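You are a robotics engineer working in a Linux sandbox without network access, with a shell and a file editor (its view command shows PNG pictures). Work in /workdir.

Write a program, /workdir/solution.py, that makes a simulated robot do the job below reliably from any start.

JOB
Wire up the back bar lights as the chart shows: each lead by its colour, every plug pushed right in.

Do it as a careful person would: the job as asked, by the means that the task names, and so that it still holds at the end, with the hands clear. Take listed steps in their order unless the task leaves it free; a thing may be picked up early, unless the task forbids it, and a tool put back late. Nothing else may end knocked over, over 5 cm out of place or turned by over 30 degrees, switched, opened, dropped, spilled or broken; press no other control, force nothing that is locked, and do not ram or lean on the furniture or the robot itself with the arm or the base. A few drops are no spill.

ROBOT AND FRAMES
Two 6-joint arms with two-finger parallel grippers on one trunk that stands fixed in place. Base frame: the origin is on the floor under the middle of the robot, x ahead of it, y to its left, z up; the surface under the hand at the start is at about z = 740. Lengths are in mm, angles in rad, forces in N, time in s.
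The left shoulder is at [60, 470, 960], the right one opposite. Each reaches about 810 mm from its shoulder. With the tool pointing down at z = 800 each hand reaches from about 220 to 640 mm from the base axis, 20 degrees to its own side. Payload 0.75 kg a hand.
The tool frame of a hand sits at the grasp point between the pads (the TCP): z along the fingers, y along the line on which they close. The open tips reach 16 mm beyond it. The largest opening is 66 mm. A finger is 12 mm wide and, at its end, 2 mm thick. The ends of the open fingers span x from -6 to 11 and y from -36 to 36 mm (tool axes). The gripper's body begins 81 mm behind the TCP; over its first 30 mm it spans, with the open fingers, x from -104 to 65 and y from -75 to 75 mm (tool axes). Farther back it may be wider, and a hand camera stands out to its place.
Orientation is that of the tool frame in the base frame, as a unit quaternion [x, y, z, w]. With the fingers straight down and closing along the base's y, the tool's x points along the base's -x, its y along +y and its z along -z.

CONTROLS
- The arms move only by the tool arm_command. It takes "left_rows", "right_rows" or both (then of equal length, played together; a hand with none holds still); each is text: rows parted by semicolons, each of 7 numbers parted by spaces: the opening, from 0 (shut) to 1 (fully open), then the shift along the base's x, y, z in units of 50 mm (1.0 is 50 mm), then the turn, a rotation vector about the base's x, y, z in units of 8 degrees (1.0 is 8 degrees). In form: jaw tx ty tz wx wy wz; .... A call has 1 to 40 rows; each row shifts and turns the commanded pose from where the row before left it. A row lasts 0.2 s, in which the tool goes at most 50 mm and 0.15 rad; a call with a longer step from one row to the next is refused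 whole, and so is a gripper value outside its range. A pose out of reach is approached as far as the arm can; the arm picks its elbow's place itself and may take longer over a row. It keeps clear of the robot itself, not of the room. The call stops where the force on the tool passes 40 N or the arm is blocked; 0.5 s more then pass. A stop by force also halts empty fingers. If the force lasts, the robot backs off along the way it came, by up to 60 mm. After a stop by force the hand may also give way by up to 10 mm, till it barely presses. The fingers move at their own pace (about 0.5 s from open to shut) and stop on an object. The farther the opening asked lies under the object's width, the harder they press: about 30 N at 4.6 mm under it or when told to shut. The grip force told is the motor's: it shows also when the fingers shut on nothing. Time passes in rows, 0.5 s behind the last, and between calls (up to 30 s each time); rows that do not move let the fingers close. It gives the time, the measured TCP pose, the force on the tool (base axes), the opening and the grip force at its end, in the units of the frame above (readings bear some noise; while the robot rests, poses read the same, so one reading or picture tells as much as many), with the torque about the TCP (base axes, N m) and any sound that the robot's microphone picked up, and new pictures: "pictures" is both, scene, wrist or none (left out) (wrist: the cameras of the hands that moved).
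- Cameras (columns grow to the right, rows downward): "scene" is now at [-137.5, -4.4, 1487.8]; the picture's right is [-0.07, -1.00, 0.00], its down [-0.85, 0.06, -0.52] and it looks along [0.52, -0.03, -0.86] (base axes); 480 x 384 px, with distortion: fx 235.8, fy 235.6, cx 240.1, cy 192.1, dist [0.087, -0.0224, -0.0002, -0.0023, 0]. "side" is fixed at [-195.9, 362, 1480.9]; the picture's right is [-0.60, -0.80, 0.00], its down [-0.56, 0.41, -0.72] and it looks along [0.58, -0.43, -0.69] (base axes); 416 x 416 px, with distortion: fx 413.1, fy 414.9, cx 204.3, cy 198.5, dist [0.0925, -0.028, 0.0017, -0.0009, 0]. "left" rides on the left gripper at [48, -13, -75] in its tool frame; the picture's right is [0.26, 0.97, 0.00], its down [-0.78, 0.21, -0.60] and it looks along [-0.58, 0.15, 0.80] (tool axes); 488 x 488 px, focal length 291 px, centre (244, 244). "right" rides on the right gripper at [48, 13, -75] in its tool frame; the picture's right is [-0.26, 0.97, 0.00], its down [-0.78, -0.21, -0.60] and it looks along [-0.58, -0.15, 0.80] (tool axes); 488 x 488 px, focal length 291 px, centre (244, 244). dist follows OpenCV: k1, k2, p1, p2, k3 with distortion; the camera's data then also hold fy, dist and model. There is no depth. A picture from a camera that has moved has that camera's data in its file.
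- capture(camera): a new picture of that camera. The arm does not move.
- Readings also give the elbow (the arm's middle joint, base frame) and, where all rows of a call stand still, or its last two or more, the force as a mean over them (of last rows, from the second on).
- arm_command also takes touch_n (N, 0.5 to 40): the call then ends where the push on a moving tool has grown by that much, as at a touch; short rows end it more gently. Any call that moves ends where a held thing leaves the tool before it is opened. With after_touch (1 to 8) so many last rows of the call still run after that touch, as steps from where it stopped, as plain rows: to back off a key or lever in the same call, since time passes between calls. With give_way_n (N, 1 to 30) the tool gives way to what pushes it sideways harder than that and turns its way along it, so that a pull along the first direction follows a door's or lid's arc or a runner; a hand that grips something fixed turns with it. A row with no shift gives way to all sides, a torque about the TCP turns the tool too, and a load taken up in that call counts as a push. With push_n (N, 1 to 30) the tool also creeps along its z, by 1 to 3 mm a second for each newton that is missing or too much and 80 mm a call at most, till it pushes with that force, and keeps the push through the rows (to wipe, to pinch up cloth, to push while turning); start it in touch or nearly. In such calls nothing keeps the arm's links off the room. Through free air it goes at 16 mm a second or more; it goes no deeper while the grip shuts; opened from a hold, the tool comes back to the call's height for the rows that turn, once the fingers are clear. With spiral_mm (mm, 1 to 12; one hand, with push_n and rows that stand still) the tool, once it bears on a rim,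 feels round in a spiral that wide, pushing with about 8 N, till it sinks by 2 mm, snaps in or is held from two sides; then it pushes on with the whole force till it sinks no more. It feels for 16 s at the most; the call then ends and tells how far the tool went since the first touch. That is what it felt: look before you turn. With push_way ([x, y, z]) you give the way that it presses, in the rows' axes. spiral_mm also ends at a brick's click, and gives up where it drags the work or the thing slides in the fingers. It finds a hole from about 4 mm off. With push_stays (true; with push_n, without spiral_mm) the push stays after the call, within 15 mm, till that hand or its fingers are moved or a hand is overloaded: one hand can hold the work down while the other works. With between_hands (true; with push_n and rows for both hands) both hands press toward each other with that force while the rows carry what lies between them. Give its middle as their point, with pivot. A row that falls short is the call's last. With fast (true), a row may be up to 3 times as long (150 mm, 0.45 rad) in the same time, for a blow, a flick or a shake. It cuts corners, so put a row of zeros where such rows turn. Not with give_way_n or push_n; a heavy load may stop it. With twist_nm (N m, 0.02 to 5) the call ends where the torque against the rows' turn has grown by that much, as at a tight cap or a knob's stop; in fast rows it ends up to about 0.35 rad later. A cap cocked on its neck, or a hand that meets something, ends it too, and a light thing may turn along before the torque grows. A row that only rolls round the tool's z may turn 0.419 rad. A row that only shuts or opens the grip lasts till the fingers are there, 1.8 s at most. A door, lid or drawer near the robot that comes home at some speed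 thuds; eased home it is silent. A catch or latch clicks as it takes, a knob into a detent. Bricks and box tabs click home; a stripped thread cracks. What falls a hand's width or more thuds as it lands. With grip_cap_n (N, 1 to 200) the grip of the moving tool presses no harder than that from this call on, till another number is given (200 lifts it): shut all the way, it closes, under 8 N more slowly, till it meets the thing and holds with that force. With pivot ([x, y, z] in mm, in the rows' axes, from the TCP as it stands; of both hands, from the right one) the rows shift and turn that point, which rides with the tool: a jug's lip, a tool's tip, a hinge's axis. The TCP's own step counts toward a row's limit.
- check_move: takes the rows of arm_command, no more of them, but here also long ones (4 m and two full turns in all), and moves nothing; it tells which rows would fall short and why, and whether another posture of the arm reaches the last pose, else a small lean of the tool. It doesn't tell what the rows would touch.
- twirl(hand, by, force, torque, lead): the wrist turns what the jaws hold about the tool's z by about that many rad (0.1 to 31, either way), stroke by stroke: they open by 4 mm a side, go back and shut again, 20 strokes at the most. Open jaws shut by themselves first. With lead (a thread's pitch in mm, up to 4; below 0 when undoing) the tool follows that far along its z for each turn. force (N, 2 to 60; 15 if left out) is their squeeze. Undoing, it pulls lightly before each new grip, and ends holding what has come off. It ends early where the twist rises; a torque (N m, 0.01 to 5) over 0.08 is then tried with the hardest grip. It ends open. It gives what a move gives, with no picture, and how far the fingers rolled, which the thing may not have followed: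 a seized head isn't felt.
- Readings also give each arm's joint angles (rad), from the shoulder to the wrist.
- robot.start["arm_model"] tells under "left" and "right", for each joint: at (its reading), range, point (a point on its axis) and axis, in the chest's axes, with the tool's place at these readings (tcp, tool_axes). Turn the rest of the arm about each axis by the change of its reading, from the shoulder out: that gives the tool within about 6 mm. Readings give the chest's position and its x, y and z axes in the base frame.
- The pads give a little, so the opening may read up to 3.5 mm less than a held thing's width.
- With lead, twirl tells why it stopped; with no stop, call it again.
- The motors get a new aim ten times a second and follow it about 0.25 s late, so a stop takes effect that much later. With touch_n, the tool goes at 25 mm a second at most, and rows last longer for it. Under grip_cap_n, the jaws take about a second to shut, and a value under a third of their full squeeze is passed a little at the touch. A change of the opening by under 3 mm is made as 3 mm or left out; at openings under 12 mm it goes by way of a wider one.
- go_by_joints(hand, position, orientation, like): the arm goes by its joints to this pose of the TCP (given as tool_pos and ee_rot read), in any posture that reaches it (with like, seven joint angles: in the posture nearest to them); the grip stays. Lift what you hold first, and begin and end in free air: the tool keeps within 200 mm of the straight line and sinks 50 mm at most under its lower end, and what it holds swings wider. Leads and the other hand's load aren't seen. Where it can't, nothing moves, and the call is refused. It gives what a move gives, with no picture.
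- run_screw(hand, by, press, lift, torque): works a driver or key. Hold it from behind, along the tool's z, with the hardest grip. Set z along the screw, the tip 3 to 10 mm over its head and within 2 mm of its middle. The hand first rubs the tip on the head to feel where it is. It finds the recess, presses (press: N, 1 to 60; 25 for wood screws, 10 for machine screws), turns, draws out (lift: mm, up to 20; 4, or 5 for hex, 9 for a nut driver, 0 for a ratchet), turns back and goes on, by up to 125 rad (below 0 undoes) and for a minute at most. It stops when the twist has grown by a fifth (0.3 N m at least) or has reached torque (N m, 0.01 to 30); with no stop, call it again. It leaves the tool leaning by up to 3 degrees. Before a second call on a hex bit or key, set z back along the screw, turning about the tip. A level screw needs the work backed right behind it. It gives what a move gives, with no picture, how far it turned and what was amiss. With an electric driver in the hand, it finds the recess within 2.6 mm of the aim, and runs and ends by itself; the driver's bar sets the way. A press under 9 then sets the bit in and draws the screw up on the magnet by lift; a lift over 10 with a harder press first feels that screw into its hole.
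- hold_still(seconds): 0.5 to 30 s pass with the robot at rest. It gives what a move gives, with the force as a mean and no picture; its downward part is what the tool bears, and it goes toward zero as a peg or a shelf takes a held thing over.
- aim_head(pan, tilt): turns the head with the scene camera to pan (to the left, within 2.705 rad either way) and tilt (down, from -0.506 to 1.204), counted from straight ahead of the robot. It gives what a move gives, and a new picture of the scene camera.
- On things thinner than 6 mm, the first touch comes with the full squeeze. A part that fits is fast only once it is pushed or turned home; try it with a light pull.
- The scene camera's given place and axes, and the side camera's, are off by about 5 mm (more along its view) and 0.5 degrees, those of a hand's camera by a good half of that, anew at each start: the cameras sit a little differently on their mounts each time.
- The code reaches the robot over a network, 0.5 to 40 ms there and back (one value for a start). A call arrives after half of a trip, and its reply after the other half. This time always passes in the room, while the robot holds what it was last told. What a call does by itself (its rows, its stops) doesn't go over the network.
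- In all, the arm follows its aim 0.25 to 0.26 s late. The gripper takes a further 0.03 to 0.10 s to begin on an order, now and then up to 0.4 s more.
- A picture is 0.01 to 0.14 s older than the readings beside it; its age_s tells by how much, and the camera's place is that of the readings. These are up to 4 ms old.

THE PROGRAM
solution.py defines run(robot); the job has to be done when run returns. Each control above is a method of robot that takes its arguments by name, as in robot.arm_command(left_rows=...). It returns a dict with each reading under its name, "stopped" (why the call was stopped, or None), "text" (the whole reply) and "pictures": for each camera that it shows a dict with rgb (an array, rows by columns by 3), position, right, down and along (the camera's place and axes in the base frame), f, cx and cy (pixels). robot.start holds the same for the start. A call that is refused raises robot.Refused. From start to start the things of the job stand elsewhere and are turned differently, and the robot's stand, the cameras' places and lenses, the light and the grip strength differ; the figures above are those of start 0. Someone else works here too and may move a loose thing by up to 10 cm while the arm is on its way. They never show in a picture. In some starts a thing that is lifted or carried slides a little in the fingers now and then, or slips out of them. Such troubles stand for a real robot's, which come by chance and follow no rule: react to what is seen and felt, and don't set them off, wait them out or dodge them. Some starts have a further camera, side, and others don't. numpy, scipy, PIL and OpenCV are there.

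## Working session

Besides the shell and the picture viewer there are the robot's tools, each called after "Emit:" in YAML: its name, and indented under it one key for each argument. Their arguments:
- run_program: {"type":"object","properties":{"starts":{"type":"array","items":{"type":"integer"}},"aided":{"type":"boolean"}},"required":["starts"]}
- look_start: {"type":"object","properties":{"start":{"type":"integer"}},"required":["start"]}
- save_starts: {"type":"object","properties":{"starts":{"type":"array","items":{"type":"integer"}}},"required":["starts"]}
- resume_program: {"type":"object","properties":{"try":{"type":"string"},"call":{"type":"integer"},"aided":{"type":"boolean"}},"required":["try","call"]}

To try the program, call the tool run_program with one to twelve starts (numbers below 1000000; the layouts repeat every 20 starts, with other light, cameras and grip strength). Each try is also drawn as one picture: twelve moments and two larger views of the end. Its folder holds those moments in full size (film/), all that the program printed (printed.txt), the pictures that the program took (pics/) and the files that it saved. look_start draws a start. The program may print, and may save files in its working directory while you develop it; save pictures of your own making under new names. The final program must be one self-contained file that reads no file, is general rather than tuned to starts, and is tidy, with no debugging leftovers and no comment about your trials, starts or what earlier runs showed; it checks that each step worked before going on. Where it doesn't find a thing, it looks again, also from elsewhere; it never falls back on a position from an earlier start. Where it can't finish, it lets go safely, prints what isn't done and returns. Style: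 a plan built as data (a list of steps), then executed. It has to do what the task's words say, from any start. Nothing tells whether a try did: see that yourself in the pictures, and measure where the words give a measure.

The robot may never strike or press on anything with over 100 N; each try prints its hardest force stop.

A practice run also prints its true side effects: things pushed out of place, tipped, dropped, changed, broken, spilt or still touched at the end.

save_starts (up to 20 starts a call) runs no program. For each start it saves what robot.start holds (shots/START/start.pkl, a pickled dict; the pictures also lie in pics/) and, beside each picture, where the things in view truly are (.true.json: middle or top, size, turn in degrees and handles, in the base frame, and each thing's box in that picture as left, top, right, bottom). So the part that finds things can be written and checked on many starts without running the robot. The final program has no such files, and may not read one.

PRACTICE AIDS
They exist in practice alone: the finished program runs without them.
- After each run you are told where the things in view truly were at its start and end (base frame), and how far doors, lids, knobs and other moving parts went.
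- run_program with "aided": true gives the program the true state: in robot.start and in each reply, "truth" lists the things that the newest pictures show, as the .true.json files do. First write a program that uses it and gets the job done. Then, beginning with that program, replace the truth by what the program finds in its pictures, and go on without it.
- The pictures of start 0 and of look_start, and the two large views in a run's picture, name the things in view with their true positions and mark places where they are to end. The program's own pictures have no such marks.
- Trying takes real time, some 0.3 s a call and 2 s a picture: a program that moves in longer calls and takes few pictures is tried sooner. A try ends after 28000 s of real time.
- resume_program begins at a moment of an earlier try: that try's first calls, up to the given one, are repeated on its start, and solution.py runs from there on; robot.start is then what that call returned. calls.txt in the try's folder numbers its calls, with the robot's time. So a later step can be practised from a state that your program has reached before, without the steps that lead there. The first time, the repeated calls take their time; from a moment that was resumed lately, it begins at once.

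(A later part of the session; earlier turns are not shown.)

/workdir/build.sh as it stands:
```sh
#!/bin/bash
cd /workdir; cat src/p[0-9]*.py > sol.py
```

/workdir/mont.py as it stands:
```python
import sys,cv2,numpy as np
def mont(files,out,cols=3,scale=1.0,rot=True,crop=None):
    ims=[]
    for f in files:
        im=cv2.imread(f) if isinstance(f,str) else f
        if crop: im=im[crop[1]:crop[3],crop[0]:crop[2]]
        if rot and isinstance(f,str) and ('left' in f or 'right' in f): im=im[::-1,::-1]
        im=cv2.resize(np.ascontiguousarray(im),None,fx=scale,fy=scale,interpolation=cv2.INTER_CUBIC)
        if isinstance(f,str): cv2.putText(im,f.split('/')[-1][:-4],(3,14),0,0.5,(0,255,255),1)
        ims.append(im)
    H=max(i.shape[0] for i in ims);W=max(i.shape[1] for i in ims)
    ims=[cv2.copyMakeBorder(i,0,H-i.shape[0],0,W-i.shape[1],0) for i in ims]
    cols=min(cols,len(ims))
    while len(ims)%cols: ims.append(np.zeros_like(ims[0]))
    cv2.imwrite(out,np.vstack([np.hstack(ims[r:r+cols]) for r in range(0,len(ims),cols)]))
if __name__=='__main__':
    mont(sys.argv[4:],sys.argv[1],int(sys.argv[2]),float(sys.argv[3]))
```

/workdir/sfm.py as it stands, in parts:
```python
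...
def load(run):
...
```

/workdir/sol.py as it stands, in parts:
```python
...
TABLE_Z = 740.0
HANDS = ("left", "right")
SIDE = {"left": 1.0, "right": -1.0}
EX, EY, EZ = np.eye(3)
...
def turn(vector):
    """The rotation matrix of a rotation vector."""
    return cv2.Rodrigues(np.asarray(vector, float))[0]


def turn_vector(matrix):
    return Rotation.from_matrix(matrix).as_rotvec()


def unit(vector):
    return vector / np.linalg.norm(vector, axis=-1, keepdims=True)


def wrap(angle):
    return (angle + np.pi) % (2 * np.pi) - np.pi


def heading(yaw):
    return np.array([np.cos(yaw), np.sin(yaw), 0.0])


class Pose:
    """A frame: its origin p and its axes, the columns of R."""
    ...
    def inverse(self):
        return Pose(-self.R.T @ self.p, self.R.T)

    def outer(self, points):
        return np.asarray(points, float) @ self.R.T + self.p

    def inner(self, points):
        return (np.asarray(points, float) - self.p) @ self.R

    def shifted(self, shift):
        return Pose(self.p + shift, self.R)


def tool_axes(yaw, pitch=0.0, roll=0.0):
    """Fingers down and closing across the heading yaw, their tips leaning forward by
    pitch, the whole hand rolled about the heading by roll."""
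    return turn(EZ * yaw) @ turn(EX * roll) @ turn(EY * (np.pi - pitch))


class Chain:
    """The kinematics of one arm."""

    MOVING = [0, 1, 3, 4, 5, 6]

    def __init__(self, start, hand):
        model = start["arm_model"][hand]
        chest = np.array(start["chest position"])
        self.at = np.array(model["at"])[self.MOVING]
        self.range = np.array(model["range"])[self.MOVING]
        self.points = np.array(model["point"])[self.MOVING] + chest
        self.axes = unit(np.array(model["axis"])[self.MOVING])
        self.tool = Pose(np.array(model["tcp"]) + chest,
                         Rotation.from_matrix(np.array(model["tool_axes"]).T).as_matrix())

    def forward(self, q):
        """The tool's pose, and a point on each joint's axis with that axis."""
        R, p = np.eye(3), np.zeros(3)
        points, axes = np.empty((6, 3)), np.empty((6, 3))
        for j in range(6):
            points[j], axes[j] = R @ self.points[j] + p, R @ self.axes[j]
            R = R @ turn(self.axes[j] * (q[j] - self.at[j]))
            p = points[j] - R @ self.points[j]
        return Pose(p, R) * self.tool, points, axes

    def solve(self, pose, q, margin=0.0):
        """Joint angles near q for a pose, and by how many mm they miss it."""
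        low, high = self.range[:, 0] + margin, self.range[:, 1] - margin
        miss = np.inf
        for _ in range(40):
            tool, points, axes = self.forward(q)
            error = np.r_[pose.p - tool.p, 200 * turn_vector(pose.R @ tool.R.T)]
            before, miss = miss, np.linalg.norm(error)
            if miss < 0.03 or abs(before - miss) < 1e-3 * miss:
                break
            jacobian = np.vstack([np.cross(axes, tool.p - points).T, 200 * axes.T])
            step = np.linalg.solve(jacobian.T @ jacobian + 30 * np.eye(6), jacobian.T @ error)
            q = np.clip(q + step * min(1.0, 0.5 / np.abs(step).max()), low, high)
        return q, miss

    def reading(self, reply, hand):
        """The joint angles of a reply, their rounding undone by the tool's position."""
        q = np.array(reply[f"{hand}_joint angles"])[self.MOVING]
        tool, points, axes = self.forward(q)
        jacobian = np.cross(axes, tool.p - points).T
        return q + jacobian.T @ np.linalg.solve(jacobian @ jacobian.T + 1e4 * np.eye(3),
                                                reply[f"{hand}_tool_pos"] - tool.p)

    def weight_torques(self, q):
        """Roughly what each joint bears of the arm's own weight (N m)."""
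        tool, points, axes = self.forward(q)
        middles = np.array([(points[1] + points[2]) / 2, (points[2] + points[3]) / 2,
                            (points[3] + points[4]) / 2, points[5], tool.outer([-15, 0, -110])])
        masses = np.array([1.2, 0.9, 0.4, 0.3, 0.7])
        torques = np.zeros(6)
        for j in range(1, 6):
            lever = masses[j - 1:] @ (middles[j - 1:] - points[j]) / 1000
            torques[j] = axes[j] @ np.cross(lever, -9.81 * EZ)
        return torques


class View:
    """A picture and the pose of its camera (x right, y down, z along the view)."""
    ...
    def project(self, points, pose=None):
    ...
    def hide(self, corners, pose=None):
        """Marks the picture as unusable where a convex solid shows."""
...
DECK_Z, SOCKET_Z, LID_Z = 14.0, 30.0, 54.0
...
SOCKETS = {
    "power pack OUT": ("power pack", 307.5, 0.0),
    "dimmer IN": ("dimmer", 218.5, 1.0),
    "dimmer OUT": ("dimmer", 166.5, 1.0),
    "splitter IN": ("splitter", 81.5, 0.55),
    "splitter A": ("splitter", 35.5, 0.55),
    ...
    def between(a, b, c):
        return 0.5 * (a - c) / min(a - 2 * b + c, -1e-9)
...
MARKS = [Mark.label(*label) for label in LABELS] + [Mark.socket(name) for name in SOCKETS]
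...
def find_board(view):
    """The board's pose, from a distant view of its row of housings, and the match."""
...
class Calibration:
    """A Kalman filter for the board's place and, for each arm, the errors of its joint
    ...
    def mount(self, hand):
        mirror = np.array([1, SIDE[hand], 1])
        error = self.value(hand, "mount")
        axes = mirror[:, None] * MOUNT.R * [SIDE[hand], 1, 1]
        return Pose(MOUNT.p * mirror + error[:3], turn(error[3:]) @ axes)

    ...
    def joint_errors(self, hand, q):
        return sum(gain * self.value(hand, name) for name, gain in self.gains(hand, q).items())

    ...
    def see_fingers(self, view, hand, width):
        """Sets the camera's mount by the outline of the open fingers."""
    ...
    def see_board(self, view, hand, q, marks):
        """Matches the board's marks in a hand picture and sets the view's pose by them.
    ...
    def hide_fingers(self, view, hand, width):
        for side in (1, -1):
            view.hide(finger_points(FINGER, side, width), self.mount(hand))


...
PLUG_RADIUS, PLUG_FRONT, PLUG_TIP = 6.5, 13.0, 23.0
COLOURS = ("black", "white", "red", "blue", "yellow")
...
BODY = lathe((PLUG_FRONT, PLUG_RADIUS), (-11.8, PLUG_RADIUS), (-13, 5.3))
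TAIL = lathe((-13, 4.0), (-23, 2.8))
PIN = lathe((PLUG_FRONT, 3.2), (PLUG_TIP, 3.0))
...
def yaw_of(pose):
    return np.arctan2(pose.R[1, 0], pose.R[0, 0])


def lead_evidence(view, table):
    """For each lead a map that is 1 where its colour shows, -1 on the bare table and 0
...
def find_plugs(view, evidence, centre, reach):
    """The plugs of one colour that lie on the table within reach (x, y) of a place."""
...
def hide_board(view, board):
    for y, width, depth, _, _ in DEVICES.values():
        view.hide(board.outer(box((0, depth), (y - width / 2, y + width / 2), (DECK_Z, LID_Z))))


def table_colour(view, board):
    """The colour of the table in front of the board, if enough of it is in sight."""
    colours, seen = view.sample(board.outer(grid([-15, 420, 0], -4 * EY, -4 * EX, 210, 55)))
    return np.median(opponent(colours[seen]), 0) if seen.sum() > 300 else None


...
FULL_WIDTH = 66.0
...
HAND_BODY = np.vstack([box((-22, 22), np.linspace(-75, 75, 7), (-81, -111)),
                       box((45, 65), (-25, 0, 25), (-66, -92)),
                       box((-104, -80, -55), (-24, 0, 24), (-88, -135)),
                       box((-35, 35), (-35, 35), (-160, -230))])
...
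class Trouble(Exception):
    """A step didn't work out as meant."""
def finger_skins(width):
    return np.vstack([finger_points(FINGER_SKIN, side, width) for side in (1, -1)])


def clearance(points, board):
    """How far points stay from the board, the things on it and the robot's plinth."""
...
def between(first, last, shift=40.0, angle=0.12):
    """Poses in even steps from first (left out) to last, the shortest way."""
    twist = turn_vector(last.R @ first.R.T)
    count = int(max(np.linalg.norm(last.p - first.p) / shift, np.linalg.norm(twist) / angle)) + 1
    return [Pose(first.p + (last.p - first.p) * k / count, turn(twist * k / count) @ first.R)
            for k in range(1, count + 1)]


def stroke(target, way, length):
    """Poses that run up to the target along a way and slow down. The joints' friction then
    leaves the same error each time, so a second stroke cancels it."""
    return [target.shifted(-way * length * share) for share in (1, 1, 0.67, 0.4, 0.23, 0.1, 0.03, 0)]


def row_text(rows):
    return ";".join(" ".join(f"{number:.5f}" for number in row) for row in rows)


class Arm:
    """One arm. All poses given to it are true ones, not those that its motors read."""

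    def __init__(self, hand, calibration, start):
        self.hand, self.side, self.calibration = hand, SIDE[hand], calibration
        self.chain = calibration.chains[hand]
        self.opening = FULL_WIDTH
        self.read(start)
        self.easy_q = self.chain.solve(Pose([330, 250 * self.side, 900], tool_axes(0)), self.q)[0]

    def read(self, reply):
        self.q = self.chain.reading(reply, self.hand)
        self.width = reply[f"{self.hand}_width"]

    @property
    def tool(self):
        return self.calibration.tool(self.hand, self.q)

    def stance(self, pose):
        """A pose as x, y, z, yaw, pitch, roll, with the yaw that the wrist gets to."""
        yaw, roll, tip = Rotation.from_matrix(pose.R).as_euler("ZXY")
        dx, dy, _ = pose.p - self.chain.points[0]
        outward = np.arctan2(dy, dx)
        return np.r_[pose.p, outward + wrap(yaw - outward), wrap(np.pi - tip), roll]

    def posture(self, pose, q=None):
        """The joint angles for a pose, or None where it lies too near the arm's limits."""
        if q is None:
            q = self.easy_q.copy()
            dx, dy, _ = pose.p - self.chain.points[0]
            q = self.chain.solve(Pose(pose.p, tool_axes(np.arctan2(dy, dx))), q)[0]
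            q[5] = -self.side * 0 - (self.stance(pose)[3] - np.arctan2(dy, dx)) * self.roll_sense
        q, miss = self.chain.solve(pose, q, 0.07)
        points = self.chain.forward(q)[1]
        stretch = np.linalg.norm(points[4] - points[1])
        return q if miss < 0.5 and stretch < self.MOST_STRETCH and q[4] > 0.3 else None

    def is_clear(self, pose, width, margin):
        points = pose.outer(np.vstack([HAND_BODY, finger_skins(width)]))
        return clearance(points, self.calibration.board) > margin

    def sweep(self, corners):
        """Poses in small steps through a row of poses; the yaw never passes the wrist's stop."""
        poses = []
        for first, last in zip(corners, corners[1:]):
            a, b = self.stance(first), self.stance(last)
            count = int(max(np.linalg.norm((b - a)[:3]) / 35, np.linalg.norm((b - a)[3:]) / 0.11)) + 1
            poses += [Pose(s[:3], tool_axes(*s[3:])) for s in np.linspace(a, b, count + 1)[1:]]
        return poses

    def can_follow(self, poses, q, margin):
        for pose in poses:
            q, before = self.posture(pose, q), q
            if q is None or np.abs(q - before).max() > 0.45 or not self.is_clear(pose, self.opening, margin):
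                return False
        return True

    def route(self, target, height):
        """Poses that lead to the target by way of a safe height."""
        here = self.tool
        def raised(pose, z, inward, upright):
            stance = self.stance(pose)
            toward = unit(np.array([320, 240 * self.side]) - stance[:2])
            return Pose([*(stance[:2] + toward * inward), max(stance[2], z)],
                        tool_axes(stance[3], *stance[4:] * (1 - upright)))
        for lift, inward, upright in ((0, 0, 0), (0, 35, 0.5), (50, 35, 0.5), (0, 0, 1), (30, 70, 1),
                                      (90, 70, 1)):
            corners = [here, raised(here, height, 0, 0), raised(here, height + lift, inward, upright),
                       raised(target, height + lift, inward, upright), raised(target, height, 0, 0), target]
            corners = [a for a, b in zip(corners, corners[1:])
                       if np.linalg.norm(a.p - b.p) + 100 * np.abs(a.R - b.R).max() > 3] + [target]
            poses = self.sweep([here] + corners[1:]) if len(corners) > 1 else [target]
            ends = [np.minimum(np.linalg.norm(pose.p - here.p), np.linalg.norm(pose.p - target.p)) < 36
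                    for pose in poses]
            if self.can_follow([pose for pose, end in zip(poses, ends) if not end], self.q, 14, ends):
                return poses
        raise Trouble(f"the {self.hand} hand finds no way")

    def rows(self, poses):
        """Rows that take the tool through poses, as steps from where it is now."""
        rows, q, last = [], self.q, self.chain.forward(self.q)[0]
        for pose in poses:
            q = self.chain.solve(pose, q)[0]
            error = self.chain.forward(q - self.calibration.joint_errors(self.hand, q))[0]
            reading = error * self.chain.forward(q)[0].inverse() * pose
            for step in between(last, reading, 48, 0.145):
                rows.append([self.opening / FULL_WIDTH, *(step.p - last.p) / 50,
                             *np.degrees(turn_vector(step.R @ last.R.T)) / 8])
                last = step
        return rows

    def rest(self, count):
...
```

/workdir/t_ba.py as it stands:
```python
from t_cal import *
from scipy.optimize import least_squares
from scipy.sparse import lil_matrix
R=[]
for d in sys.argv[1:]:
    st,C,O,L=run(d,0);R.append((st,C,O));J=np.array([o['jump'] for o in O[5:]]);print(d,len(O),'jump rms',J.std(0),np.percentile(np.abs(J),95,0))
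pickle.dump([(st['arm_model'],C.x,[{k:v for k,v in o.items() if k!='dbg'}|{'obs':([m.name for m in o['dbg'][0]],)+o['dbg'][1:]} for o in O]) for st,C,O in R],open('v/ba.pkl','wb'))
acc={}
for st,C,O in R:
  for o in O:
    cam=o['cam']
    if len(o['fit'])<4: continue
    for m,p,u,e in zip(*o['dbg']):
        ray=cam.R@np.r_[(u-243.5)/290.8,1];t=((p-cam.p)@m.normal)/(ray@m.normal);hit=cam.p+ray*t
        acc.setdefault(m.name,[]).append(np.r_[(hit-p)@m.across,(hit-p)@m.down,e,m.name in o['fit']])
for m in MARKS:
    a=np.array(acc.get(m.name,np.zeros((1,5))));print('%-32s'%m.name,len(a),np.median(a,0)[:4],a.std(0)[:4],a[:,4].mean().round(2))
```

```bash
cd /workdir; python3 - <<'E'
s=open('/workdir/src/p1_geometry.py').read()
i=s.index('class Chain:');j=s.index('    def reading(self')
s=s[:i]+'''class Chain:
    """The kinematics of one arm: waist, shoulder, elbow and a wrist whose three axes meet."""

    MOVING = [0, 1, 3, 4, 5, 6]

    def __init__(self, start, hand):
        model = start["arm_model"][hand]
        points = np.array(model["point"])[self.MOVING] + start["chest position"]
        at = np.array(model["at"])[self.MOVING]
        upper = points[2] - points[1]
        self.range = np.array(model["range"])[self.MOVING]
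        self.sense = np.sign(model["axis"][0][2])
        self.shoulder = points[1]
        self.upper = np.linalg.norm(upper)
        self.bend = np.arctan2(upper @ heading(self.sense * at[0]), upper[2]) - at[1]
        self.fore = np.linalg.norm(points[4] - points[2])
        self.hand = np.linalg.norm(np.add(model["tcp"], start["chest position"]) - points[4])

    def forward(self, q):
        """The tool's pose, and a point on each joint's axis with that axis."""
        waist = turn(EZ * self.sense * q[0])
        elbow = self.shoulder + self.upper * waist @ turn(EY * (q[1] + self.bend)) @ EZ
        fore = waist @ turn(EY * (q[1] + q[2]))
        wrist = elbow + self.fore * fore[:, 2]
        hand = fore @ turn(EZ * self.sense * q[3]) @ turn(EY * q[4])
        return (Pose(wrist + self.hand * hand[:, 2], hand @ turn(EZ * self.sense * q[5])),
                np.array([self.shoulder, self.shoulder, elbow, wrist, wrist, wrist]),
                np.array([self.sense * EZ, waist[:, 1], waist[:, 1], self.sense * fore[:, 2],
                          hand[:, 1], self.sense * hand[:, 2]]))

    def solve(self, pose):
        """The joint angles for a pose, and how much farther the arm could stretch."""
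        span = pose.p - self.hand * pose.R[:, 2] - self.shoulder
        spare = self.upper + self.fore - np.linalg.norm(span)
        a, b, c = self.upper, self.fore, np.linalg.norm(span) + min(spare - 0.01, 0)
        bearing, lean = np.arctan2(span[1], span[0]), np.arctan2(np.hypot(*span[:2]), span[2])
        shoulder = lean - np.arccos((a * a + c * c - b * b) / (2 * a * c)) - self.bend
        fore = lean + np.arccos((b * b + c * c - a * a) / (2 * b * c))
        M = turn(EY * -fore) @ turn(EZ * -bearing) @ pose.R
        return np.array([self.sense * bearing, shoulder, fore - shoulder,
                         self.sense * np.arctan2(M[1, 2], M[0, 2]), np.arccos(np.clip(M[2, 2], -1, 1)),
                         self.sense * np.arctan2(M[2, 1], -M[2, 0])]), spare

'''+s[j:]
s=s.replace('''        middles = np.array([(points[1] + points[2]) / 2, (points[2] + points[3]) / 2,
                            (points[3] + points[4]) / 2, points[5], tool.outer([-15, 0, -110])])
''','''        shoulder, elbow, wrist = points[1:4]
        middles = np.array([(shoulder + elbow) / 2, (2 * elbow + wrist) / 3, (elbow + 5 * wrist) / 6,
                            tool.outer([0, 0, -95]), tool.outer([-15, 0, -110])])
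''')
open('/workdir/src/p1_geometry.py','w').write(s)

s=open('/workdir/src/p5_arm.py').read()
i=s.index('class Arm:')
s=s[:i]+'''class Arm:
    """One arm. All poses given to it are true ones, not those that its motors read."""

    def __init__(self, hand, calibration, start):
        self.hand, self.side, self.calibration = hand, SIDE[hand], calibration
        self.chain = calibration.chains[hand]
        self.opening = FULL_WIDTH
        self.read(start)

    def read(self, reply):
        self.q = self.chain.reading(reply, self.hand)
        self.width = reply[f"{self.hand}_width"]

    @property
    def tool(self):
        return self.calibration.tool(self.hand, self.q)

    def reading_for(self, pose):
        """What the motors read when the tool is truly at a pose."""
        q = self.chain.solve(pose)[0]
        read = self.chain.forward(q - self.calibration.joint_errors(self.hand, q))[0]
        return read * self.chain.forward(q)[0].inverse() * pose

    def slack(self, pose):
        """How many mm a pose could move before the arm is stretched or its wrist at a limit."""
        q, spare = self.chain.solve(pose)
        inside = np.minimum(q - self.chain.range[:, 0], self.chain.range[:, 1] - q).min()
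        return min(spare, 150 * inside, 150 * (q[4] - 0.2))

    def room(self, pose, width):
        """How far the hand stays from everything but the table and the leads."""
        return clearance(pose.outer(np.vstack([HAND_BODY, finger_skins(width)])), self.calibration.board)

    def stance(self, pose):
        """A pose as the wrist's x and y, the tool's z, and a yaw that the wrist gets to, pitch, roll."""
        yaw, roll, tip = Rotation.from_matrix(pose.R).as_euler("ZXY")
        wrist = pose.outer([0, 0, -self.chain.hand])
        dx, dy, _ = wrist - self.chain.shoulder
        outward = np.arctan2(dy, dx)
        return np.array([*wrist[:2], pose.p[2], outward + wrap(yaw - outward), wrap(np.pi - tip), roll])

    def sweep(self, stances):
        """Poses in small steps through a row of stances."""
        poses = []
        for a, b in zip(stances, stances[1:]):
            count = int(np.ceil(max(np.linalg.norm((b - a)[:3]) / 35, np.linalg.norm((b - a)[3:]) / 0.11) - 0.05))
            for stance in np.linspace(a, b, count + 1)[1:]:
                axes = tool_axes(*stance[3:])
                poses.append(Pose(stance[:3] + self.chain.hand * axes[:, 2] * [1, 1, 0], axes))
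        return poses

    def route(self, target, height):
        """Poses that lead to the target, travelling no lower than a height."""
        ends = [self.tool, target]
        first, last = map(self.stance, ends)
        least = min(12, *(self.room(pose, self.opening) - 1 for pose in ends))
        for lift, inward, upright in ((0, 0, 0), (0, 30, 0.5), (50, 30, 0.5), (0, 0, 1), (40, 60, 1),
                                      (100, 60, 1)):
            above = [np.r_[end[:2], max(end[2], height), end[3:]] for end in (first, last)]
            aside = [np.r_[end[:2] + inward * unit([320, 240 * self.side] - end[:2]),
                           max(end[2], height + lift), end[3], end[4:] * (1 - upright)]
                     for end in (first, last)]
            poses = self.sweep([first, above[0], *aside, above[1], last])
            joints = [self.q] + [self.chain.solve(pose)[0] for pose in poses]
            if np.abs(np.diff(joints, axis=0)).max(initial=0) < 0.5 and all(
                    self.slack(pose) > 2 and self.room(pose, self.opening) > least for pose in poses):
                return poses
        raise Trouble(f"the {self.hand} hand finds no way")

    def rows(self, poses):
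        """Rows that take the tool through poses, as steps from where it is now."""
        rows, last = [], self.chain.forward(self.q)[0]
        for pose in poses:
            for step in between(last, self.reading_for(pose), 48, 0.145):
                rows.append([self.opening / FULL_WIDTH, *(step.p - last.p) / 50,
                             *np.degrees(turn_vector(step.R @ last.R.T)) / 8])
                last = step
        return rows

    def rest(self, count):
        return [[self.opening / FULL_WIDTH, 0, 0, 0, 0, 0, 0]] * count


'''
open('/workdir/src/p5_arm.py','w').write(s)
E
./build.sh; cat > t_k.py <<'E'
from sol import *
import pickle
np.set_printoptions(precision=3,suppress=True,linewidth=190)
for d in ('runs/006_start1','runs/006_start6'):
  st,L=pickle.load(open(d+'/log.pkl','rb'))
  for h in HANDS:
    c=Chain(st,h);print(c.shoulder,c.upper,c.bend,c.fore,c.hand);E=[]
    for _,_,r in L:
        q=np.array(r[h+'_joint angles'])[c.MOVING];T=c.forward(q)[0]
        E.append(np.r_[T.p-r[h+'_tool_pos'],1e3*turn_vector(T.R@Rotation.from_quat(r[h+'_ee_rot']).as_matrix().T),np.abs(c.solve(T)[0]-q).max()])
    print(np.mean(E,0),np.std(E,0))
E
python3 t_k.py; python3 t_ba.py runs/003_start0 runs/003_start7 | head -2; ls runs/003_start0/pics | head -5; head -5 runs/003_start0/calls.txt
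```

```text
[ 60.  470.1 960.1] 305.88509280447124 0.19593063755281542 300.0369643893899 199.72115561452176
[-0.009  0.09   0.121  0.203  0.723 -0.647  0.   ] [0.243 0.272 0.327 1.158 1.228 1.065 0.   ]
[  60.  -469.9  960.1] 305.85300390874045 0.19597292279316753 300.0388808138038 199.82825125592223
[ 0.005  0.107 -0.021 -0.23   0.604  0.614  0.   ] [0.246 0.301 0.32  1.297 1.075 1.198 0.   ]
[ 60.  469.9 959.9] 305.869612743731 0.1956941839975695 300.0218992007083 199.72443516004762
[-0.066 -0.05  -0.033  0.167  0.583 -0.578  0.   ] [0.271 0.252 0.312 1.112 1.207 1.105 0.   ]
[  60.  -470.1  959.9] 305.88635144445396 0.19607518207530117 299.97763249949156 199.72776471988058
[-0.036 -0.079 -0.074 -0.155  0.671  0.702  0.   ] [0.248 0.258 0.314 1.098 1.057 1.062 0.   ]
runs/003_start0 143 jump rms [0.52 0.44 0.18] [0.81 0.59 0.39]
runs/003_start7 140 jump rms [0.25 0.37 0.27] [0.54 0.45 0.62]
000_left.json
000_left.png
000_right.json
000_right.png
000_scene.json
1 2.5 s arm_command
2 5.2 s arm_command
3 7.6 s arm_command
4 8.9 s arm_command
5 10.7 s arm_command
```

```bash
cd /workdir; cat > src/p6_rig.py <<'E'
# ---------------------------------------------------------------- the robot as a whole

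TRAVEL_Z = TABLE_Z + 85


class Rig:
    """Both arms and their cameras."""

    def __init__(self, robot):
        self.robot = robot
        self.calibration = Calibration({hand: Chain(robot.start, hand) for hand in HANDS},
                                       self.board_from_afar())
        self.arms = {hand: Arm(hand, self.calibration, robot.start) for hand in HANDS}
        self.table = {}
        self.reply = robot.start

    @property
    def board(self):
        return self.calibration.board

    def board_from_afar(self):
        reply = self.robot.start
        for pan, tilt in ((0, 0.85), (0.3, 0.85), (-0.3, 0.85), (None, None)):
            board, match = find_board(View(reply["pictures"]["scene"]))
            if match > 0.5:
                return board
            if pan is not None:
                reply = self.robot.aim_head(pan=pan, tilt=tilt)
        raise Trouble("the board isn't in sight")

    def send(self, rows, look=False, **options):
        """Plays rows for one or both arms, then rests. Tells why they were cut short, if so."""
        count = max(map(len, rows.values())) + 1
        rows = {arm: own + arm.rest(count - len(own)) for arm, own in rows.items()}
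        for first in range(0, count, 40):
            texts = {f"{arm.hand}_rows": row_text(own[first:first + 40]) for arm, own in rows.items()}
            pictures = "wrist" if look and first + 40 >= count else "none"
            try:
                self.reply = self.robot.arm_command(**texts, pictures=pictures, **options)
            except self.robot.Refused as refusal:
                return str(refusal)
            for arm in self.arms.values():
                arm.read(self.reply)
            if self.reply["stopped"]:
                return self.reply["stopped"]
        return None

    def move(self, paths, look=False):
        """Takes arms along their poses and checks that they got there."""
        stopped = self.send({arm: arm.rows(poses) for arm, poses in paths.items()}, look)
        if stopped:
            raise Trouble(f"a move was cut short: {stopped}")
        for arm, poses in paths.items():
            if poses and np.linalg.norm(arm.tool.p - poses[-1].p) > 35:
                raise Trouble(f"the {arm.hand} hand didn't get where it was sent")

    def view(self, arm, held=None, marks=MARKS):
        """The arm's newest picture, placed by the board's marks in it."""
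        pictures = self.reply.get("pictures") or {}
        if arm.hand not in pictures:
            pictures = self.robot.capture(camera=arm.hand)["pictures"]
        view = View(pictures[arm.hand])
        self.calibration.hide_fingers(view, arm.hand, arm.width)
        unhidden = view.clear.copy()
        if held is not None:
            for part in (BODY, PIN):
                view.hide(held.outer(part), self.calibration.mount(arm.hand))
        view.marks = self.calibration.see_board(view, arm.hand, arm.q, marks)
        view.clear = unhidden
        hide_board(view, self.board)
        colour = table_colour(view, self.board)
        if colour is not None:
            self.table[arm.hand] = colour
        return view

    def evidence(self, arm, view):
        return lead_evidence(view, self.table[arm.hand])

    def parking(self, arm):
        return Pose([290, 380 * arm.side, TABLE_Z + 200], tool_axes(0))

    def park(self, *arms):
        away = [arm for arm in arms if np.linalg.norm(arm.tool.p - self.parking(arm).p) > 70]
        if away:
            self.move({arm: arm.route(self.parking(arm), TRAVEL_Z) for arm in away})

    def calibrate(self):
        """Each hand looks at its own fingers and at the board from several sides."""
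        tour = [(-130, 250, 170, 0, 10, 0), (-120, 190, 150, 0, 15, 0), (-90, 320, 90, 0, 15, 0),
                (-110, 330, 90, -70, 15, 0), (-140, 270, 100, -40, 20, 0), (-110, 220, 85, 0, 25, 18),
                (-110, 220, 85, 0, 20, -18), (-130, 180, 100, 40, 15, 0), (-130, 200, 90, 75, 10, 0),
                (-100, 170, 90, 0, 25, 0)]
        self.move({arm: arm.route(Pose([270, 260 * arm.side, TABLE_Z + 130], tool_axes(-1.2 * arm.side)),
                                  TRAVEL_Z) for arm in self.arms.values()}, look=True)
        for hand, arm in self.arms.items():
            print(hand, self.calibration.see_fingers(View(self.reply["pictures"][hand]), hand, arm.width))
        for x, y, z, *angles in tour:
            paths = {}
            for arm in self.arms.values():
                yaw, pitch, roll = np.radians(angles) * [arm.side, 1, arm.side]
                pose = Pose([self.board.p[0] + x, y * arm.side, TABLE_Z + z], tool_axes(yaw, pitch, roll))
                if arm.slack(pose) > 15:
                    paths[arm] = arm.route(pose, TRAVEL_Z)
            if paths:
                self.move(paths, look=True)
            for arm in paths:
                self.view(arm)
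        for hand, count in self.calibration.sightings.items():
            if count < 3:
                raise Trouble(f"the {hand} camera doesn't make out the board")

    def survey(self):
        """Looks over the table from above. Gives the pictures with their evidence."""
        looks = []
        near, far = (255, -0.05), (self.board.p[0] - 150, 0.17)
        for (x, pitch), middle in ((near, 115), (near, -115), (far, -115), (far, 115)):
            self.move({arm: arm.route(Pose([x, middle + 235 * arm.side, TABLE_Z + 245], tool_axes(0, pitch)),
                                      TRAVEL_Z) for arm in self.arms.values()}, look=True)
            for arm in self.arms.values():
                view = self.view(arm)
                looks.append((view, self.evidence(arm, view)))
        return looks


E
./build.sh
cat > devlog.py <<'E'
import pickle,sys,os,glob,json,cv2,numpy as np
class Proxy:
    def __init__(s,robot):
        s._r=robot;s.start=robot.start;s.Refused=robot.Refused;s.log=[];s.f=open('log.pkl','wb');pickle.dump(robot.start,s.f)
    def __getattr__(s,name):
        fn=getattr(s._r,name)
        def call(**kw):
            try: r=fn(**kw)
            except s.Refused as e:
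                pickle.dump(('call',name,kw,str(e)),s.f);print('REFUSED',e);raise
            light=dict(r)
            if r.get('pictures'): light['pictures']={c:dict(p,rgb=cv2.imencode('.png',p['rgb'])[1]) for c,p in r['pictures'].items()}
            pickle.dump(('call',name,kw,light),s.f);s.f.flush();s.log.append(name);s.last=r
            return r
        return call
    def note(s,tag,**kw): pickle.dump(('note',tag,kw,len(s.log)),s.f);s.f.flush()
def load(d):
    f=open(d+'/log.pkl','rb');st=pickle.load(f);L=[]
    while True:
        try: L.append(pickle.load(f))
        except Exception: break
    return st,L
def unpack(r):
    if isinstance(r,dict) and r.get('pictures'): r=dict(r,pictures={c:dict(p,rgb=cv2.imdecode(p['rgb'],1)) for c,p in r['pictures'].items()})
    return r
class End(BaseException): pass
class Replay:
    class Refused(Exception): pass
    def __init__(s,d):
        s.start,L=load(d);s.calls=[l for l in L if l[0]=='call'];s.log=[]
    def __getattr__(s,name):
        def call(**kw):
            if len(s.log)>=len(s.calls): raise End()
            _,n,k,r=s.calls[len(s.log)];s.log.append(n)
            if n!=name or k.get('pictures')!=kw.get('pictures') or set(k)!=set(kw): print('DIVERGED at',len(s.log),n,name);raise End()
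            if isinstance(r,str): raise s.Refused(r)
            s.last=unpack(r);return s.last
        return call
    def note(s,*a,**k): pass
def extra(r): return [l for l in r['text'].split('\n') if not l.startswith(('left_','right_','time','chest','head','truth')) and 'joints allow' not in l]
E
cat > solution.py <<'E'
import sys; sys.path.insert(0,'/workdir')
from sol import *
from devlog import *
np.set_printoptions(precision=1,suppress=True,linewidth=190)
def run(robot):
    sys.stdout=open('out.txt','w',buffering=1)
    main(Proxy(robot))
def draw(view,pose,name):
    im=cv2.resize(np.uint8(view.rgb[:,:,::-1]),None,fx=2,fy=2,interpolation=cv2.INTER_CUBIC)
    for part in (BODY,TAIL,PIN): cv2.polylines(im,[cv2.convexHull(np.int32((view.project(pose.outer(part))*2+.5)*16))],True,(0,255,0),1,cv2.LINE_AA,4)
    cv2.imwrite(name+'.jpg',im[::-1,::-1])
def grasp(plug,pitch,roll=0,along=-3):
    R=tool_axes(yaw_of(plug),pitch,roll)
    low=finger_skins(20)[[0,1,2,3,40,41,42,43]]@R.T
    mid=plug.outer([along,0,0])
    # tool z where the axis crosses
    depth=16.1-(6.5-(4.9*np.sin(pitch)))/np.cos(pitch)
    return Pose(mid-R@[3.5,0,depth],R)
def main(robot):
    rig=Rig(robot);rig.calibrate();print('board',rig.board.p,rig.calibration.sightings)
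    looks=rig.survey();P={}
    for c in COLOURS:
        f=sorted([x for v,E in looks for x in find_plugs(v,E[c],[(170+rig.board.p[0]-10)/2,v.pose.p[1]],((rig.board.p[0]-180)/2,260))],key=lambda x:-x[1]);P[c]=[]
        for p,s in f:
            if all(np.linalg.norm(p.p-o.p)>22 for o,_ in P[c]): P[c].append((p,s))
        print(c,[(p.p[:2],round(np.degrees(yaw_of(p))),round(s,2)) for p,s in P[c]])
    for n,(c,h,sock) in enumerate([('red','right','menu light'),('blue','right','till light'),('black','left','power pack OUT'),('white','right','shelf light')]):
      try:
        arm=rig.arms[h];rig.park(*[a for a in rig.arms.values() if a is not arm])
        plug=max([p for p,s in P[c][:2]],key=lambda p:p.p[1]*arm.side);pitch=np.radians(20)
        arm.opening=22;G=grasp(plug,pitch);print(c,'slack',arm.slack(G),arm.room(G,22))
        if arm.slack(G)<10 or arm.room(G,22)<8: continue
        H=G.shifted([0,0,45]);rig.move({arm:arm.route(H.shifted([0,0,30]),TRAVEL_Z)+stroke(H,-EZ,30)},look=True)
        for k,z in enumerate((28,28,None)):
            v=rig.view(arm);f=find_plugs(v,rig.evidence(arm,v)[c],plug.p,(30,30));plug,s=max(f,key=lambda x:x[1]);G=grasp(plug,pitch)
            print('hover',plug.p,np.degrees(yaw_of(plug)).round(1),round(s,2),'off',plug.inner(arm.tool.p)-plug.inner(G.p),np.degrees(turn_vector(arm.tool.R@G.R.T)));draw(v,plug,f'h{n}_{k}')
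            if z: rig.move({arm:stroke(G.shifted([0,0,z]),-EZ,25)},look=True)
        rig.move({arm:stroke(G.shifted([0,0,-3]),-EZ,50)},look=True);v=rig.view(arm);draw(v,plug,f'h{n}_3')
        print('down',plug.inner(arm.tool.p)-plug.inner(G.p),robot.last[h+'_ft_force'])
        arm.opening=0;print(rig.send({arm:arm.rest(4)},look=True),'w',arm.width,robot.last[h+'_finger_force'],plug.inner(arm.tool.p)-plug.inner(G.p))
        held=arm.tool.inverse()*plug;held.p[1]=0;ax=held.R[:,0];held.R=turn(EY*np.arctan2(-ax[2],ax[0]))
        print('held',held.p,np.degrees(np.arctan2(ax[2],-ax[0])))
        v=rig.view(arm,held);draw(v,arm.tool*held,f'h{n}_4')
        rig.move({arm:[arm.tool.shifted([0,0,z]) for z in(5,15,35,60)]},look=True);v=rig.view(arm,held);draw(v,arm.tool*held,f'h{n}_5');robot.note('held',held=held,h=h,c=c)
        S=lambda gap:rig.board*Pose([-PLUG_TIP-gap,SOCKETS[sock][1],SOCKET_Z])*held.inverse()
        way=rig.board.R[:,0]
        rig.move({arm:arm.route(S(50),TRAVEL_Z-10)+stroke(S(22),way,28)},look=True)
        def state(tag):
            t=rig.board.inverse()*arm.tool*held;e=t.outer([PLUG_TIP,0,0])-[0,SOCKETS[sock][1],SOCKET_Z]
            print(len(robot.log),tag,'tip',e,'ang',np.degrees(turn_vector(t.R)),'F',robot.last[h+'_ft_force'],'M',robot.last[h+'_moment'],'w',arm.width,extra(robot.last));return e
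        for k,gap in enumerate((12,4,4,4,None)):
            v=rig.view(arm,held);draw(v,arm.tool*held,f'i{n}_{k}');print(v.marks);e=state('app')
            if gap: rig.move({arm:stroke(S(gap),way,22)},look=True)
        print(rig.send({arm:arm.rest(6)},look=True,push_n=25,push_way=list(way),spiral_mm=4));v=rig.view(arm,held);draw(v,arm.tool*held,f'i{n}_5');state('push')
        arm.opening=24;print(rig.send({arm:arm.rest(3)},look=True));v=rig.view(arm);state('open');draw(v,S(-10)*held,f'i{n}_6')
        rig.move({arm:[arm.tool.shifted([-a*.3,0,a]) for a in(10,25,45,70)]},look=True);v=rig.view(arm);draw(v,S(-10)*held,f'i{n}_7')
      except (Trouble,ValueError) as t: print('trouble',t,extra(robot.last))
E
```

```text
(no output)
```

Emit:
run_program:
  starts: [1,13]

```text
start 1: the program ran to its end; ended at 216 s after 72 calls; force stops 0; side effects: none; picture: runs/007_start1/film.png
truly, at the start (base frame, mm): black lead middle [360.0, 198.0, 743.0]; black plug middle [372.0, 334.0, 746.0], turned -6.0 degrees; black plug middle [348.0, 62.0, 746.0], turned -4.0 degrees; white lead middle [360.0, -248.0, 743.0]; white plug middle [364.0, -111.0, 746.0], turned -2.0 degrees; white plug middle [358.0, -384.0, 746.0], turned -1.0 degrees; red lead middle [324.0, -89.0, 743.0]; red plug middle [327.0, 148.0, 746.0], turned -17.0 degrees; red plug middle [321.0, -325.0, 746.0], turned 50.0 degrees; blue lead middle [293.0, -1.0, 743.0]; blue plug middle [281.0, 255.0, 746.0], turned -175.0 degrees; blue plug middle [258.0, -251.0, 746.0], turned 157.0 degrees; yellow lead middle [223.0, 112.0, 743.0]; yellow plug middle [234.0, 308.0, 746.0], turned -177.0 degrees; yellow plug middle [213.0, -85.0, 746.0], turned 28.0 degrees
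truly, at the end (base frame, mm): black lead middle [345.0, 228.0, 746.0]; black plug middle [425.0, 308.0, 766.0], turned -141.0 degrees; black plug middle [345.0, 99.0, 747.0], turned -172.0 degrees; white lead middle [334.0, -154.0, 757.0]; white plug middle [352.0, -77.0, 747.0], turned 131.0 degrees; white plug middle [431.0, -150.0, 771.0], turned 81.0 degrees; red lead middle [326.0, -93.0, 749.0]; red plug middle [326.0, 136.0, 747.0], turned -180.0 degrees; red plug middle [432.0, -250.0, 770.0], turned 92.0 degrees; blue lead middle [309.0, -166.0, 748.0]; blue plug middle [282.0, 85.0, 747.0], turned 178.0 degrees; blue plug middle [427.0, -350.0, 769.0], turned -141.0 degrees; yellow lead middle [223.0, 112.0, 743.0]; yellow plug middle [234.0, 308.0, 746.0], turned -177.0 degrees; yellow plug middle [213.0, -85.0, 746.0], turned 28.0 degrees; wiring chart middle [710.0, -5.0, 873.0], turned -83.0 degrees

start 13: the program ran to its end; ended at 218 s after 72 calls; force stops 0; side effects: none; picture: runs/007_start13/film.png
truly, at the start (base frame, mm): black lead middle [400.0, 202.0, 743.0]; black plug middle [387.0, 339.0, 746.0], turned 5.0 degrees; black plug middle [413.0, 67.0, 746.0], turned 6.0 degrees; white lead middle [340.0, -223.0, 743.0]; white plug middle [339.0, -86.0, 746.0], turned 0.0 degrees; white plug middle [343.0, -359.0, 746.0], turned 1.0 degrees; red lead middle [298.0, 75.0, 743.0]; red plug middle [296.0, 312.0, 746.0], turned -3.0 degrees; red plug middle [301.0, -162.0, 746.0], turned 3.0 degrees; blue lead middle [250.0, 81.0, 743.0]; blue plug middle [228.0, 337.0, 746.0], turned 2.0 degrees; blue plug middle [270.0, -175.0, 746.0], turned 13.0 degrees; yellow lead middle [224.0, 28.0, 743.0]; yellow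 plug middle [189.0, 219.0, 746.0], turned -158.0 degrees; yellow plug middle [225.0, -168.0, 746.0], turned 178.0 degrees
truly, at the end (base frame, mm): black lead middle [349.0, 239.0, 751.0]; black plug middle [432.0, 310.0, 770.0], turned -94.0 degrees; black plug middle [371.0, 122.0, 747.0], turned -144.0 degrees; white lead middle [324.0, -146.0, 753.0]; white plug middle [326.0, -57.0, 747.0], turned 144.0 degrees; white plug middle [428.0, -150.0, 769.0], turned 109.0 degrees; red lead middle [311.0, -86.0, 749.0]; red plug middle [290.0, 144.0, 747.0], turned 175.0 degrees; red plug middle [432.0, -250.0, 770.0], turned 91.0 degrees; blue lead middle [300.0, -167.0, 748.0]; blue plug middle [243.0, 79.0, 747.0], turned -1.0 degrees; blue plug middle [432.0, -350.0, 770.0], turned 110.0 degrees; yellow lead middle [224.0, 28.0, 743.0]; yellow plug middle [190.0, 219.0, 746.0], turned -5.0 degrees; yellow plug middle [226.0, -168.0, 747.0], turned 133.0 degrees; wiring chart middle [722.0, 108.0, 873.0], turned -74.0 degrees
```

```bash
cd /workdir; cut -c1-330 runs/007_start1/out.txt
```

```text
left True
right True
board [440.7   4.9 740. ] {'left': 8, 'right': 9}
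black [(array([366.3, 336.2]), 85, 0.84), (array([343.4,  63.9]), -94, 0.82)]
white [(array([ 360.2, -109. ]), 89, 0.91), (array([ 355. , -383.1]), -91, 0.85), (array([ 175.9, -278.9]), 86, 0.57), (array([ 175.7, -311.4]), -86, 0.57)]
red [(array([321.9, 149.5]), 90, 0.95), (array([ 318. , -323.6]), -92, 0.92)]
blue [(array([275.5, 256.5]), 95, 0.9), (array([ 255.2, -250.4]), -112, 0.9)]
yellow [(array([209.3, -82.8]), -93, 0.98), (array([228.1, 308.9]), 87, 0.94)]
red slack 69.85631950018778 56.82285247577426
hover [ 318.9 -322.6  746.5] -92.2 0.95 off [-3.8  0.5 50.6] [-0.7 -0.4 -0.1]
hover [ 319.1 -322.7  746.5] -92.2 0.95 off [-0.1  0.7 27.8] [-0.4 -0.3 -0. ]
hover [ 319.1 -322.6  746.5] -92.1 0.93 off [ 0.4  0.  28. ] [0.2 0.2 0.1]
down [1.1 0.3 0.4] [-2.1, -0.6, 19.5]
None w 11.7 25.2 [ 0.8 -2.   0.3]
held [ 1.6  0.  12. ] 20.337169389481954
['menu light, front: MENU', 'menu light, lid: MENU', 'menu light']
21 app tip [-21.7   1.9   4.6] ang [ 0.9  1.9 -0. ] F [-5.2, -4.1, 1.7] M [0.12, -0.17, 0.12] w 11.7 []
['menu light, front: MENU', 'menu light, lid: MENU', 'menu light']
22 app tip [-11.7  -0.2  -0.1] ang [0.1 0.3 0. ] F [-5.7, -4.5, 2.1] M [0.14, -0.12, 0.12] w 11.7 []
['menu light, front: MENU', 'menu light, lid: MENU']
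23 app tip [-3.6 -0.  -0.5] ang [-0.1 -0.   0.1] F [-6.1, -5.2, 1.7] M [0.17, -0.13, 0.16] w 11.7 []
['menu light, front: MENU', 'menu light, lid: MENU']
24 app tip [-4.1  0.5  0.1] ang [ 0.3 -0.1 -0.2] F [-6.1, -5.6, 3.1] M [0.17, -0.14, 0.12] w 11.7 []
['menu light, front: MENU', 'menu light, lid: MENU']
25 app tip [-3.6  0.1 -0.2] ang [-0.2  0.   0.1] F [-5.8, -4.7, 2.2] M [0.15, -0.15, 0.14] w 11.7 []
stopped in row 7 (right hand): it sank and bears again, or is held from two sides; the commanded pose is now the measured one
26 push tip [10.8  0.3 -1.6] ang [-2.   3.1  0.5] F [0.9, 2.1, 0.9] M [0.17, 0.04, -0.03] w 11.7 ['the right tool went since the first touch: [6.6, 0.4, 0.5]', 'heard: snap', 'stopped in row 7 (right hand): it sank and bears again, or is held from two sides; the commanded pose is now the measured one']
None
27 open tip [10.5 -0.  -2. ] ang [-1.9  3.4  0.6] F [-0.8, -1.0, 0.5] M [-0.11, 0.04, 0.04] w 23.7 []
blue slack 15.444018539471948 21.433105076999624
hover [ 256.9 -249.7  746.5] -112.7 0.92 off [-0.8 -2.3 55.2] [-1.5  0.2  0.6]
hover [ 257.  -249.6  746.5] -112.2 0.91 off [-0.2  0.2 27.7] [ 0.1  0.  -0.3]
hover [ 256.9 -249.5  746.5] -112.6 0.92 off [ 0.  1. 28.] [-0.  -0.2  0.4]
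down [ 0.6 -1.7  1.1] [-4.0, -4.4, 19.0]
None w 11.7 25.3 [ 0.5 -4.1  0.9]
held [ 1.5  0.  12.7] 20.430613036231087
['till light, front: TILL', 'till light, lid: TILL', 'till light']
35 app tip [-24.4   3.2   3.5] ang [ 0.4  2.4 -0.2] F [-6.0, -2.6, 2.6] M [0.14, -0.15, 0.1] w 11.7 []
['till light, front: TILL', 'till light, lid: TILL']
36 app tip [-12.1   1.1   0.3] ang [-0.  -0.1  0.2] F [-5.7, -2.7, 1.3] M [0.18, -0.11, 0.12] w 11.7 []
['till light, front: TILL', 'till light, lid: TILL']
37 app tip [-3.5  0.1 -0.4] ang [-0.1  0.1 -0. ] F [-7.0, -2.6, 2.5] M [0.12, -0.18, 0.1] w 11.7 []
['till light, front: TILL', 'till light, lid: TILL']
38 app tip [-3.9 -0.5 -0.2] ang [-0.1  0.1 -0.1] F [-7.0, -3.1, 2.6] M [0.17, -0.17, 0.16] w 11.7 []
['till light, front: TILL', 'till light, lid: TILL']
39 app tip [-4.1  0.   0.1] ang [-0.   0.1 -0.1] F [-6.5, -2.6, 1.7] M [0.16, -0.12, 0.1] w 11.7 []
stopped in row 7 (right hand): it sank and bears again, or is held from two sides; the commanded pose is now the measured one
40 push tip [17.  -0.1 -7.4] ang [-1.3  5.8  0. ] F [0.4, 1.2, 4.9] M [0.11, 0.01, -0.04] w 11.7 ['the right tool went since the first touch: [14.3, -0.1, -4.3]', 'stopped in row 7 (right hand): it sank and bears again, or is held from two sides; the commanded pose is now the measured one']
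None
41 open tip [16.8 -0.5 -7.4] ang [-1.4  5.8  0.1] F [1.0, 0.3, 0.7] M [-0.05, 0.16, -0.08] w 23.7 []
black slack 92.47894925133363 32.853012342571695
hover [367.6 333.8 746.5] 85.7 0.86 off [ 1.8  1.2 47.5] [ 0.9 -0.  -0.4]
hover [367.3 333.9 746.5] 86.1 0.78 off [-0.4 -0.1 28.2] [-0.2  0.  -0.5]
hover [367.2 333.7 746.5] 86.6 0.77 off [ 0.3  0.2 28.3] [-0.1 -0.  -0.7]
down [1.9 1.  0.6] [-7.6, 2.8, 18.1]
None w 11.7 24.9 [1.5 0.3 0.5]
held [ 2.4  0.  11.9] 20.406797073045972
['power pack, front: OUT', 'power pack, lid: OUT', 'power pack OUT']
50 app tip [-22.1  -1.5   6.2] ang [-1.3  1.8 -0.2] F [-4.0, 2.4, 3.1] M [-0.01, 0.02, 0.03] w 11.7 []
['power pack, front: OUT', 'power pack, lid: OUT', 'power pack OUT']
51 app tip [-11.9  -0.9   0.6] ang [-0.3  0.2 -0.2] F [-5.2, 3.3, 3.0] M [-0.18, -0.18, -0.1] w 11.7 []
['power pack, front: OUT', 'power pack, lid: OUT']
52 app tip [-3.7 -0.8  0.2] ang [ 0.  -0.2 -0. ] F [-5.9, 2.8, 3.5] M [-0.16, -0.17, -0.11] w 11.7 []
['power pack, front: OUT', 'power pack, lid: OUT']
53 app tip [-4.6  0.3  0.1] ang [0.1 0.1 0.1] F [-6.6, 3.3, 1.8] M [-0.2, -0.12, -0.11] w 11.7 []
['power pack, front: OUT', 'power pack, lid: OUT']
54 app tip [-4.   0.4 -1.5] ang [ 0.1  0.2 -0.1] F [-5.5, 3.0, 3.2] M [-0.09, -0.07, -0.02] w 11.7 []
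stopped in row 7 (left hand): it sank and bears again, or is held from two sides; the commanded pose is now the measured one
55 push tip [ 5.4 -0.3 -8.3] ang [ 1.3  3.9 -0.6] F [1.1, -2.7, 3.3] M [0.17, 0.12, 0.12] w 11.7 ['the left tool went since the first touch: [5.8, -0.2, -5.0]', 'stopped in row 7 (left hand): it sank and bears again, or is held from two sides; the commanded pose is now the measured one']
None
56 open tip [ 6.2  0.5 -8.1] ang [ 1.5  3.6 -0.4] F [0.9, -0.6, 0.2] M [-0.13, -0.09, -0.02] w 23.9 []
white slack 84.00904379838326 28.876112149931064
hover [ 355.6 -382.6  746.5] -90.8 0.87 off [-0.8  1.  48.2] [-0.6  0.  -0.2]
hover [ 355.5 -382.7  746.5] -91.0 0.86 off [-0.3  0.2 27.8] [-0.2 -0.  -0.2]
hover [ 355.5 -382.3  746.5] -90.9 0.89 off [ 1.2 -0.7 27.1] [-0.   0.1  0.2]
down [ 1.3 -0.3  0.5] [-4.5, -1.6, 18.7]
None w 11.7 25.9 [ 1.  -0.6  0.5]
held [ 1.8  0.  12.1] 20.148498292987437
['shelf light, front: SHELF', 'shelf light, lid: SHELF']
65 app tip [-20.4  -0.5   3. ] ang [ 0.9  1.4 -0.2] F [-6.6, -6.9, 2.2] M [0.13, -0.15, 0.08] w 11.7 []
['shelf light, front: SHELF', 'shelf light, lid: SHELF']
66 app tip [-11.8  -0.8  -0.6] ang [-0.2  0.1  0. ] F [-5.4, -7.4, 2.2] M [0.01, -0.08, 0.09] w 11.7 []
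['shelf light, front: SHELF', 'shelf light, lid: SHELF']
67 app tip [-3.6  1.3  0.1] ang [ 0.2 -0.  -0.1] F [-6.0, -7.0, 2.9] M [0.16, -0.09, 0.12] w 11.7 []
['shelf light, front: SHELF', 'shelf light, lid: SHELF']
68 app tip [-3.7  0.2  1. ] ang [ 0.2 -0.   0. ] F [-7.1, -7.5, 2.1] M [0.16, -0.1, 0.1] w 11.7 []
['shelf light, front: SHELF', 'shelf light, lid: SHELF']
69 app tip [-4.4  0.1 -0.8] ang [-0.2  0.1  0.1] F [-7.0, -7.2, 1.8] M [0.16, -0.13, 0.16] w 11.7 []
stopped in row 7 (right hand): it sank and bears again, or is held from two sides; the commanded pose is now the measured one
70 push tip [11.4  0.4 -1.3] ang [-3.5  3.6  1.1] F [-0.1, 1.1, 2.7] M [0.04, -0.15, 0.02] w 11.7 ['the right tool went since the first touch: [8.6, 0.2, 0.9]', 'heard: snap', 'stopped in row 7 (right hand): it sank and bears again, or is held from two sides; the commanded pose is now the measured one']
None
71 open tip [12.2 -0.  -0.9] ang [-3.6  3.3  1. ] F [2.6, 3.2, 0.5] M [-0.15, 0.13, -0.11] w 23.7 []
```

```bash
cd /workdir; grep -E "push|open|board|^(left|right)|trouble" runs/007_start13/out.txt | cut -c1-400; cd runs/007_start1; python3 ../../mont.py ../../v/a.png 4 0.5 h0_2.jpg h0_3.jpg h0_4.jpg h0_5.jpg i0_1.jpg i0_4.jpg i0_5.jpg i0_6.jpg i0_7.jpg h2_5.jpg i2_4.jpg i2_5.jpg i2_7.jpg h3_5.jpg i3_4.jpg i3_5.jpg
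```

```text
left True
right True
board [446.2   3.4 740. ] {'left': 8, 'right': 9}
26 push tip [11.1  0.3 -2.5] ang [-1.3  2.7  0.5] F [-1.4, -0.6, 2.5] M [0.2, -0.03, 0.01] w 11.4 ['the right tool went since the first touch: [8.8, 0.0, -1.9]', 'heard: snap', 'stopped in row 7 (right hand): it sank and bears again, or is held from two sides; the commanded pose is now the measured one']
27 open tip [11.3  0.2 -2.4] ang [-1.4  2.5  0.5] F [0.0, -0.1, 0.9] M [0.05, 0.02, -0.02] w 24.3 []
40 push tip [11.3  0.2 -3.3] ang [-1.1  3.1  0.2] F [1.7, 1.0, 4.0] M [-0.09, 0.16, -0.11] w 11.4 ['the right tool went since the first touch: [7.7, 0.3, -1.7]', 'heard: snap', 'stopped in row 7 (right hand): it sank and bears again, or is held from two sides; the commanded pose is now the measured one']
41 open tip [11.2  0.2 -3.4] ang [-1.1  3.1  0.2] F [1.9, 0.6, 0.2] M [-0.15, 0.14, 0.01] w 24.6 []
55 push tip [ 8.6 -0.1 -3. ] ang [1.9 4.2 0.2] F [0.9, -1.7, 3.2] M [-0.07, -0.09, 0.03] w 11.7 ['the left tool went since the first touch: [9.0, -0.4, -0.8]', 'heard: snap', 'stopped in row 7 (left hand): it sank and bears again, or is held from two sides; the commanded pose is now the measured one']
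56 open tip [ 8.8  0.1 -3. ] ang [2.  4.1 0.2] F [0.0, 0.6, 0.8] M [0.06, 0.09, 0.09] w 23.7 []
70 push tip [ 9.3  0.1 -5.9] ang [-3.3  5.7 -0. ] F [-0.5, -0.3, 2.8] M [0.15, -0.07, -0.02] w 11.7 ['the right tool went since the first touch: [6.7, 0.1, -2.4]', 'stopped in row 7 (right hand): it sank and bears again, or is held from two sides; the commanded pose is now the measured one']
71 open tip [ 9.3  0.2 -5.9] ang [-3.3  5.7 -0. ] F [1.8, 2.0, 0.0] M [-0.15, 0.1, -0.06] w 23.7 []
```

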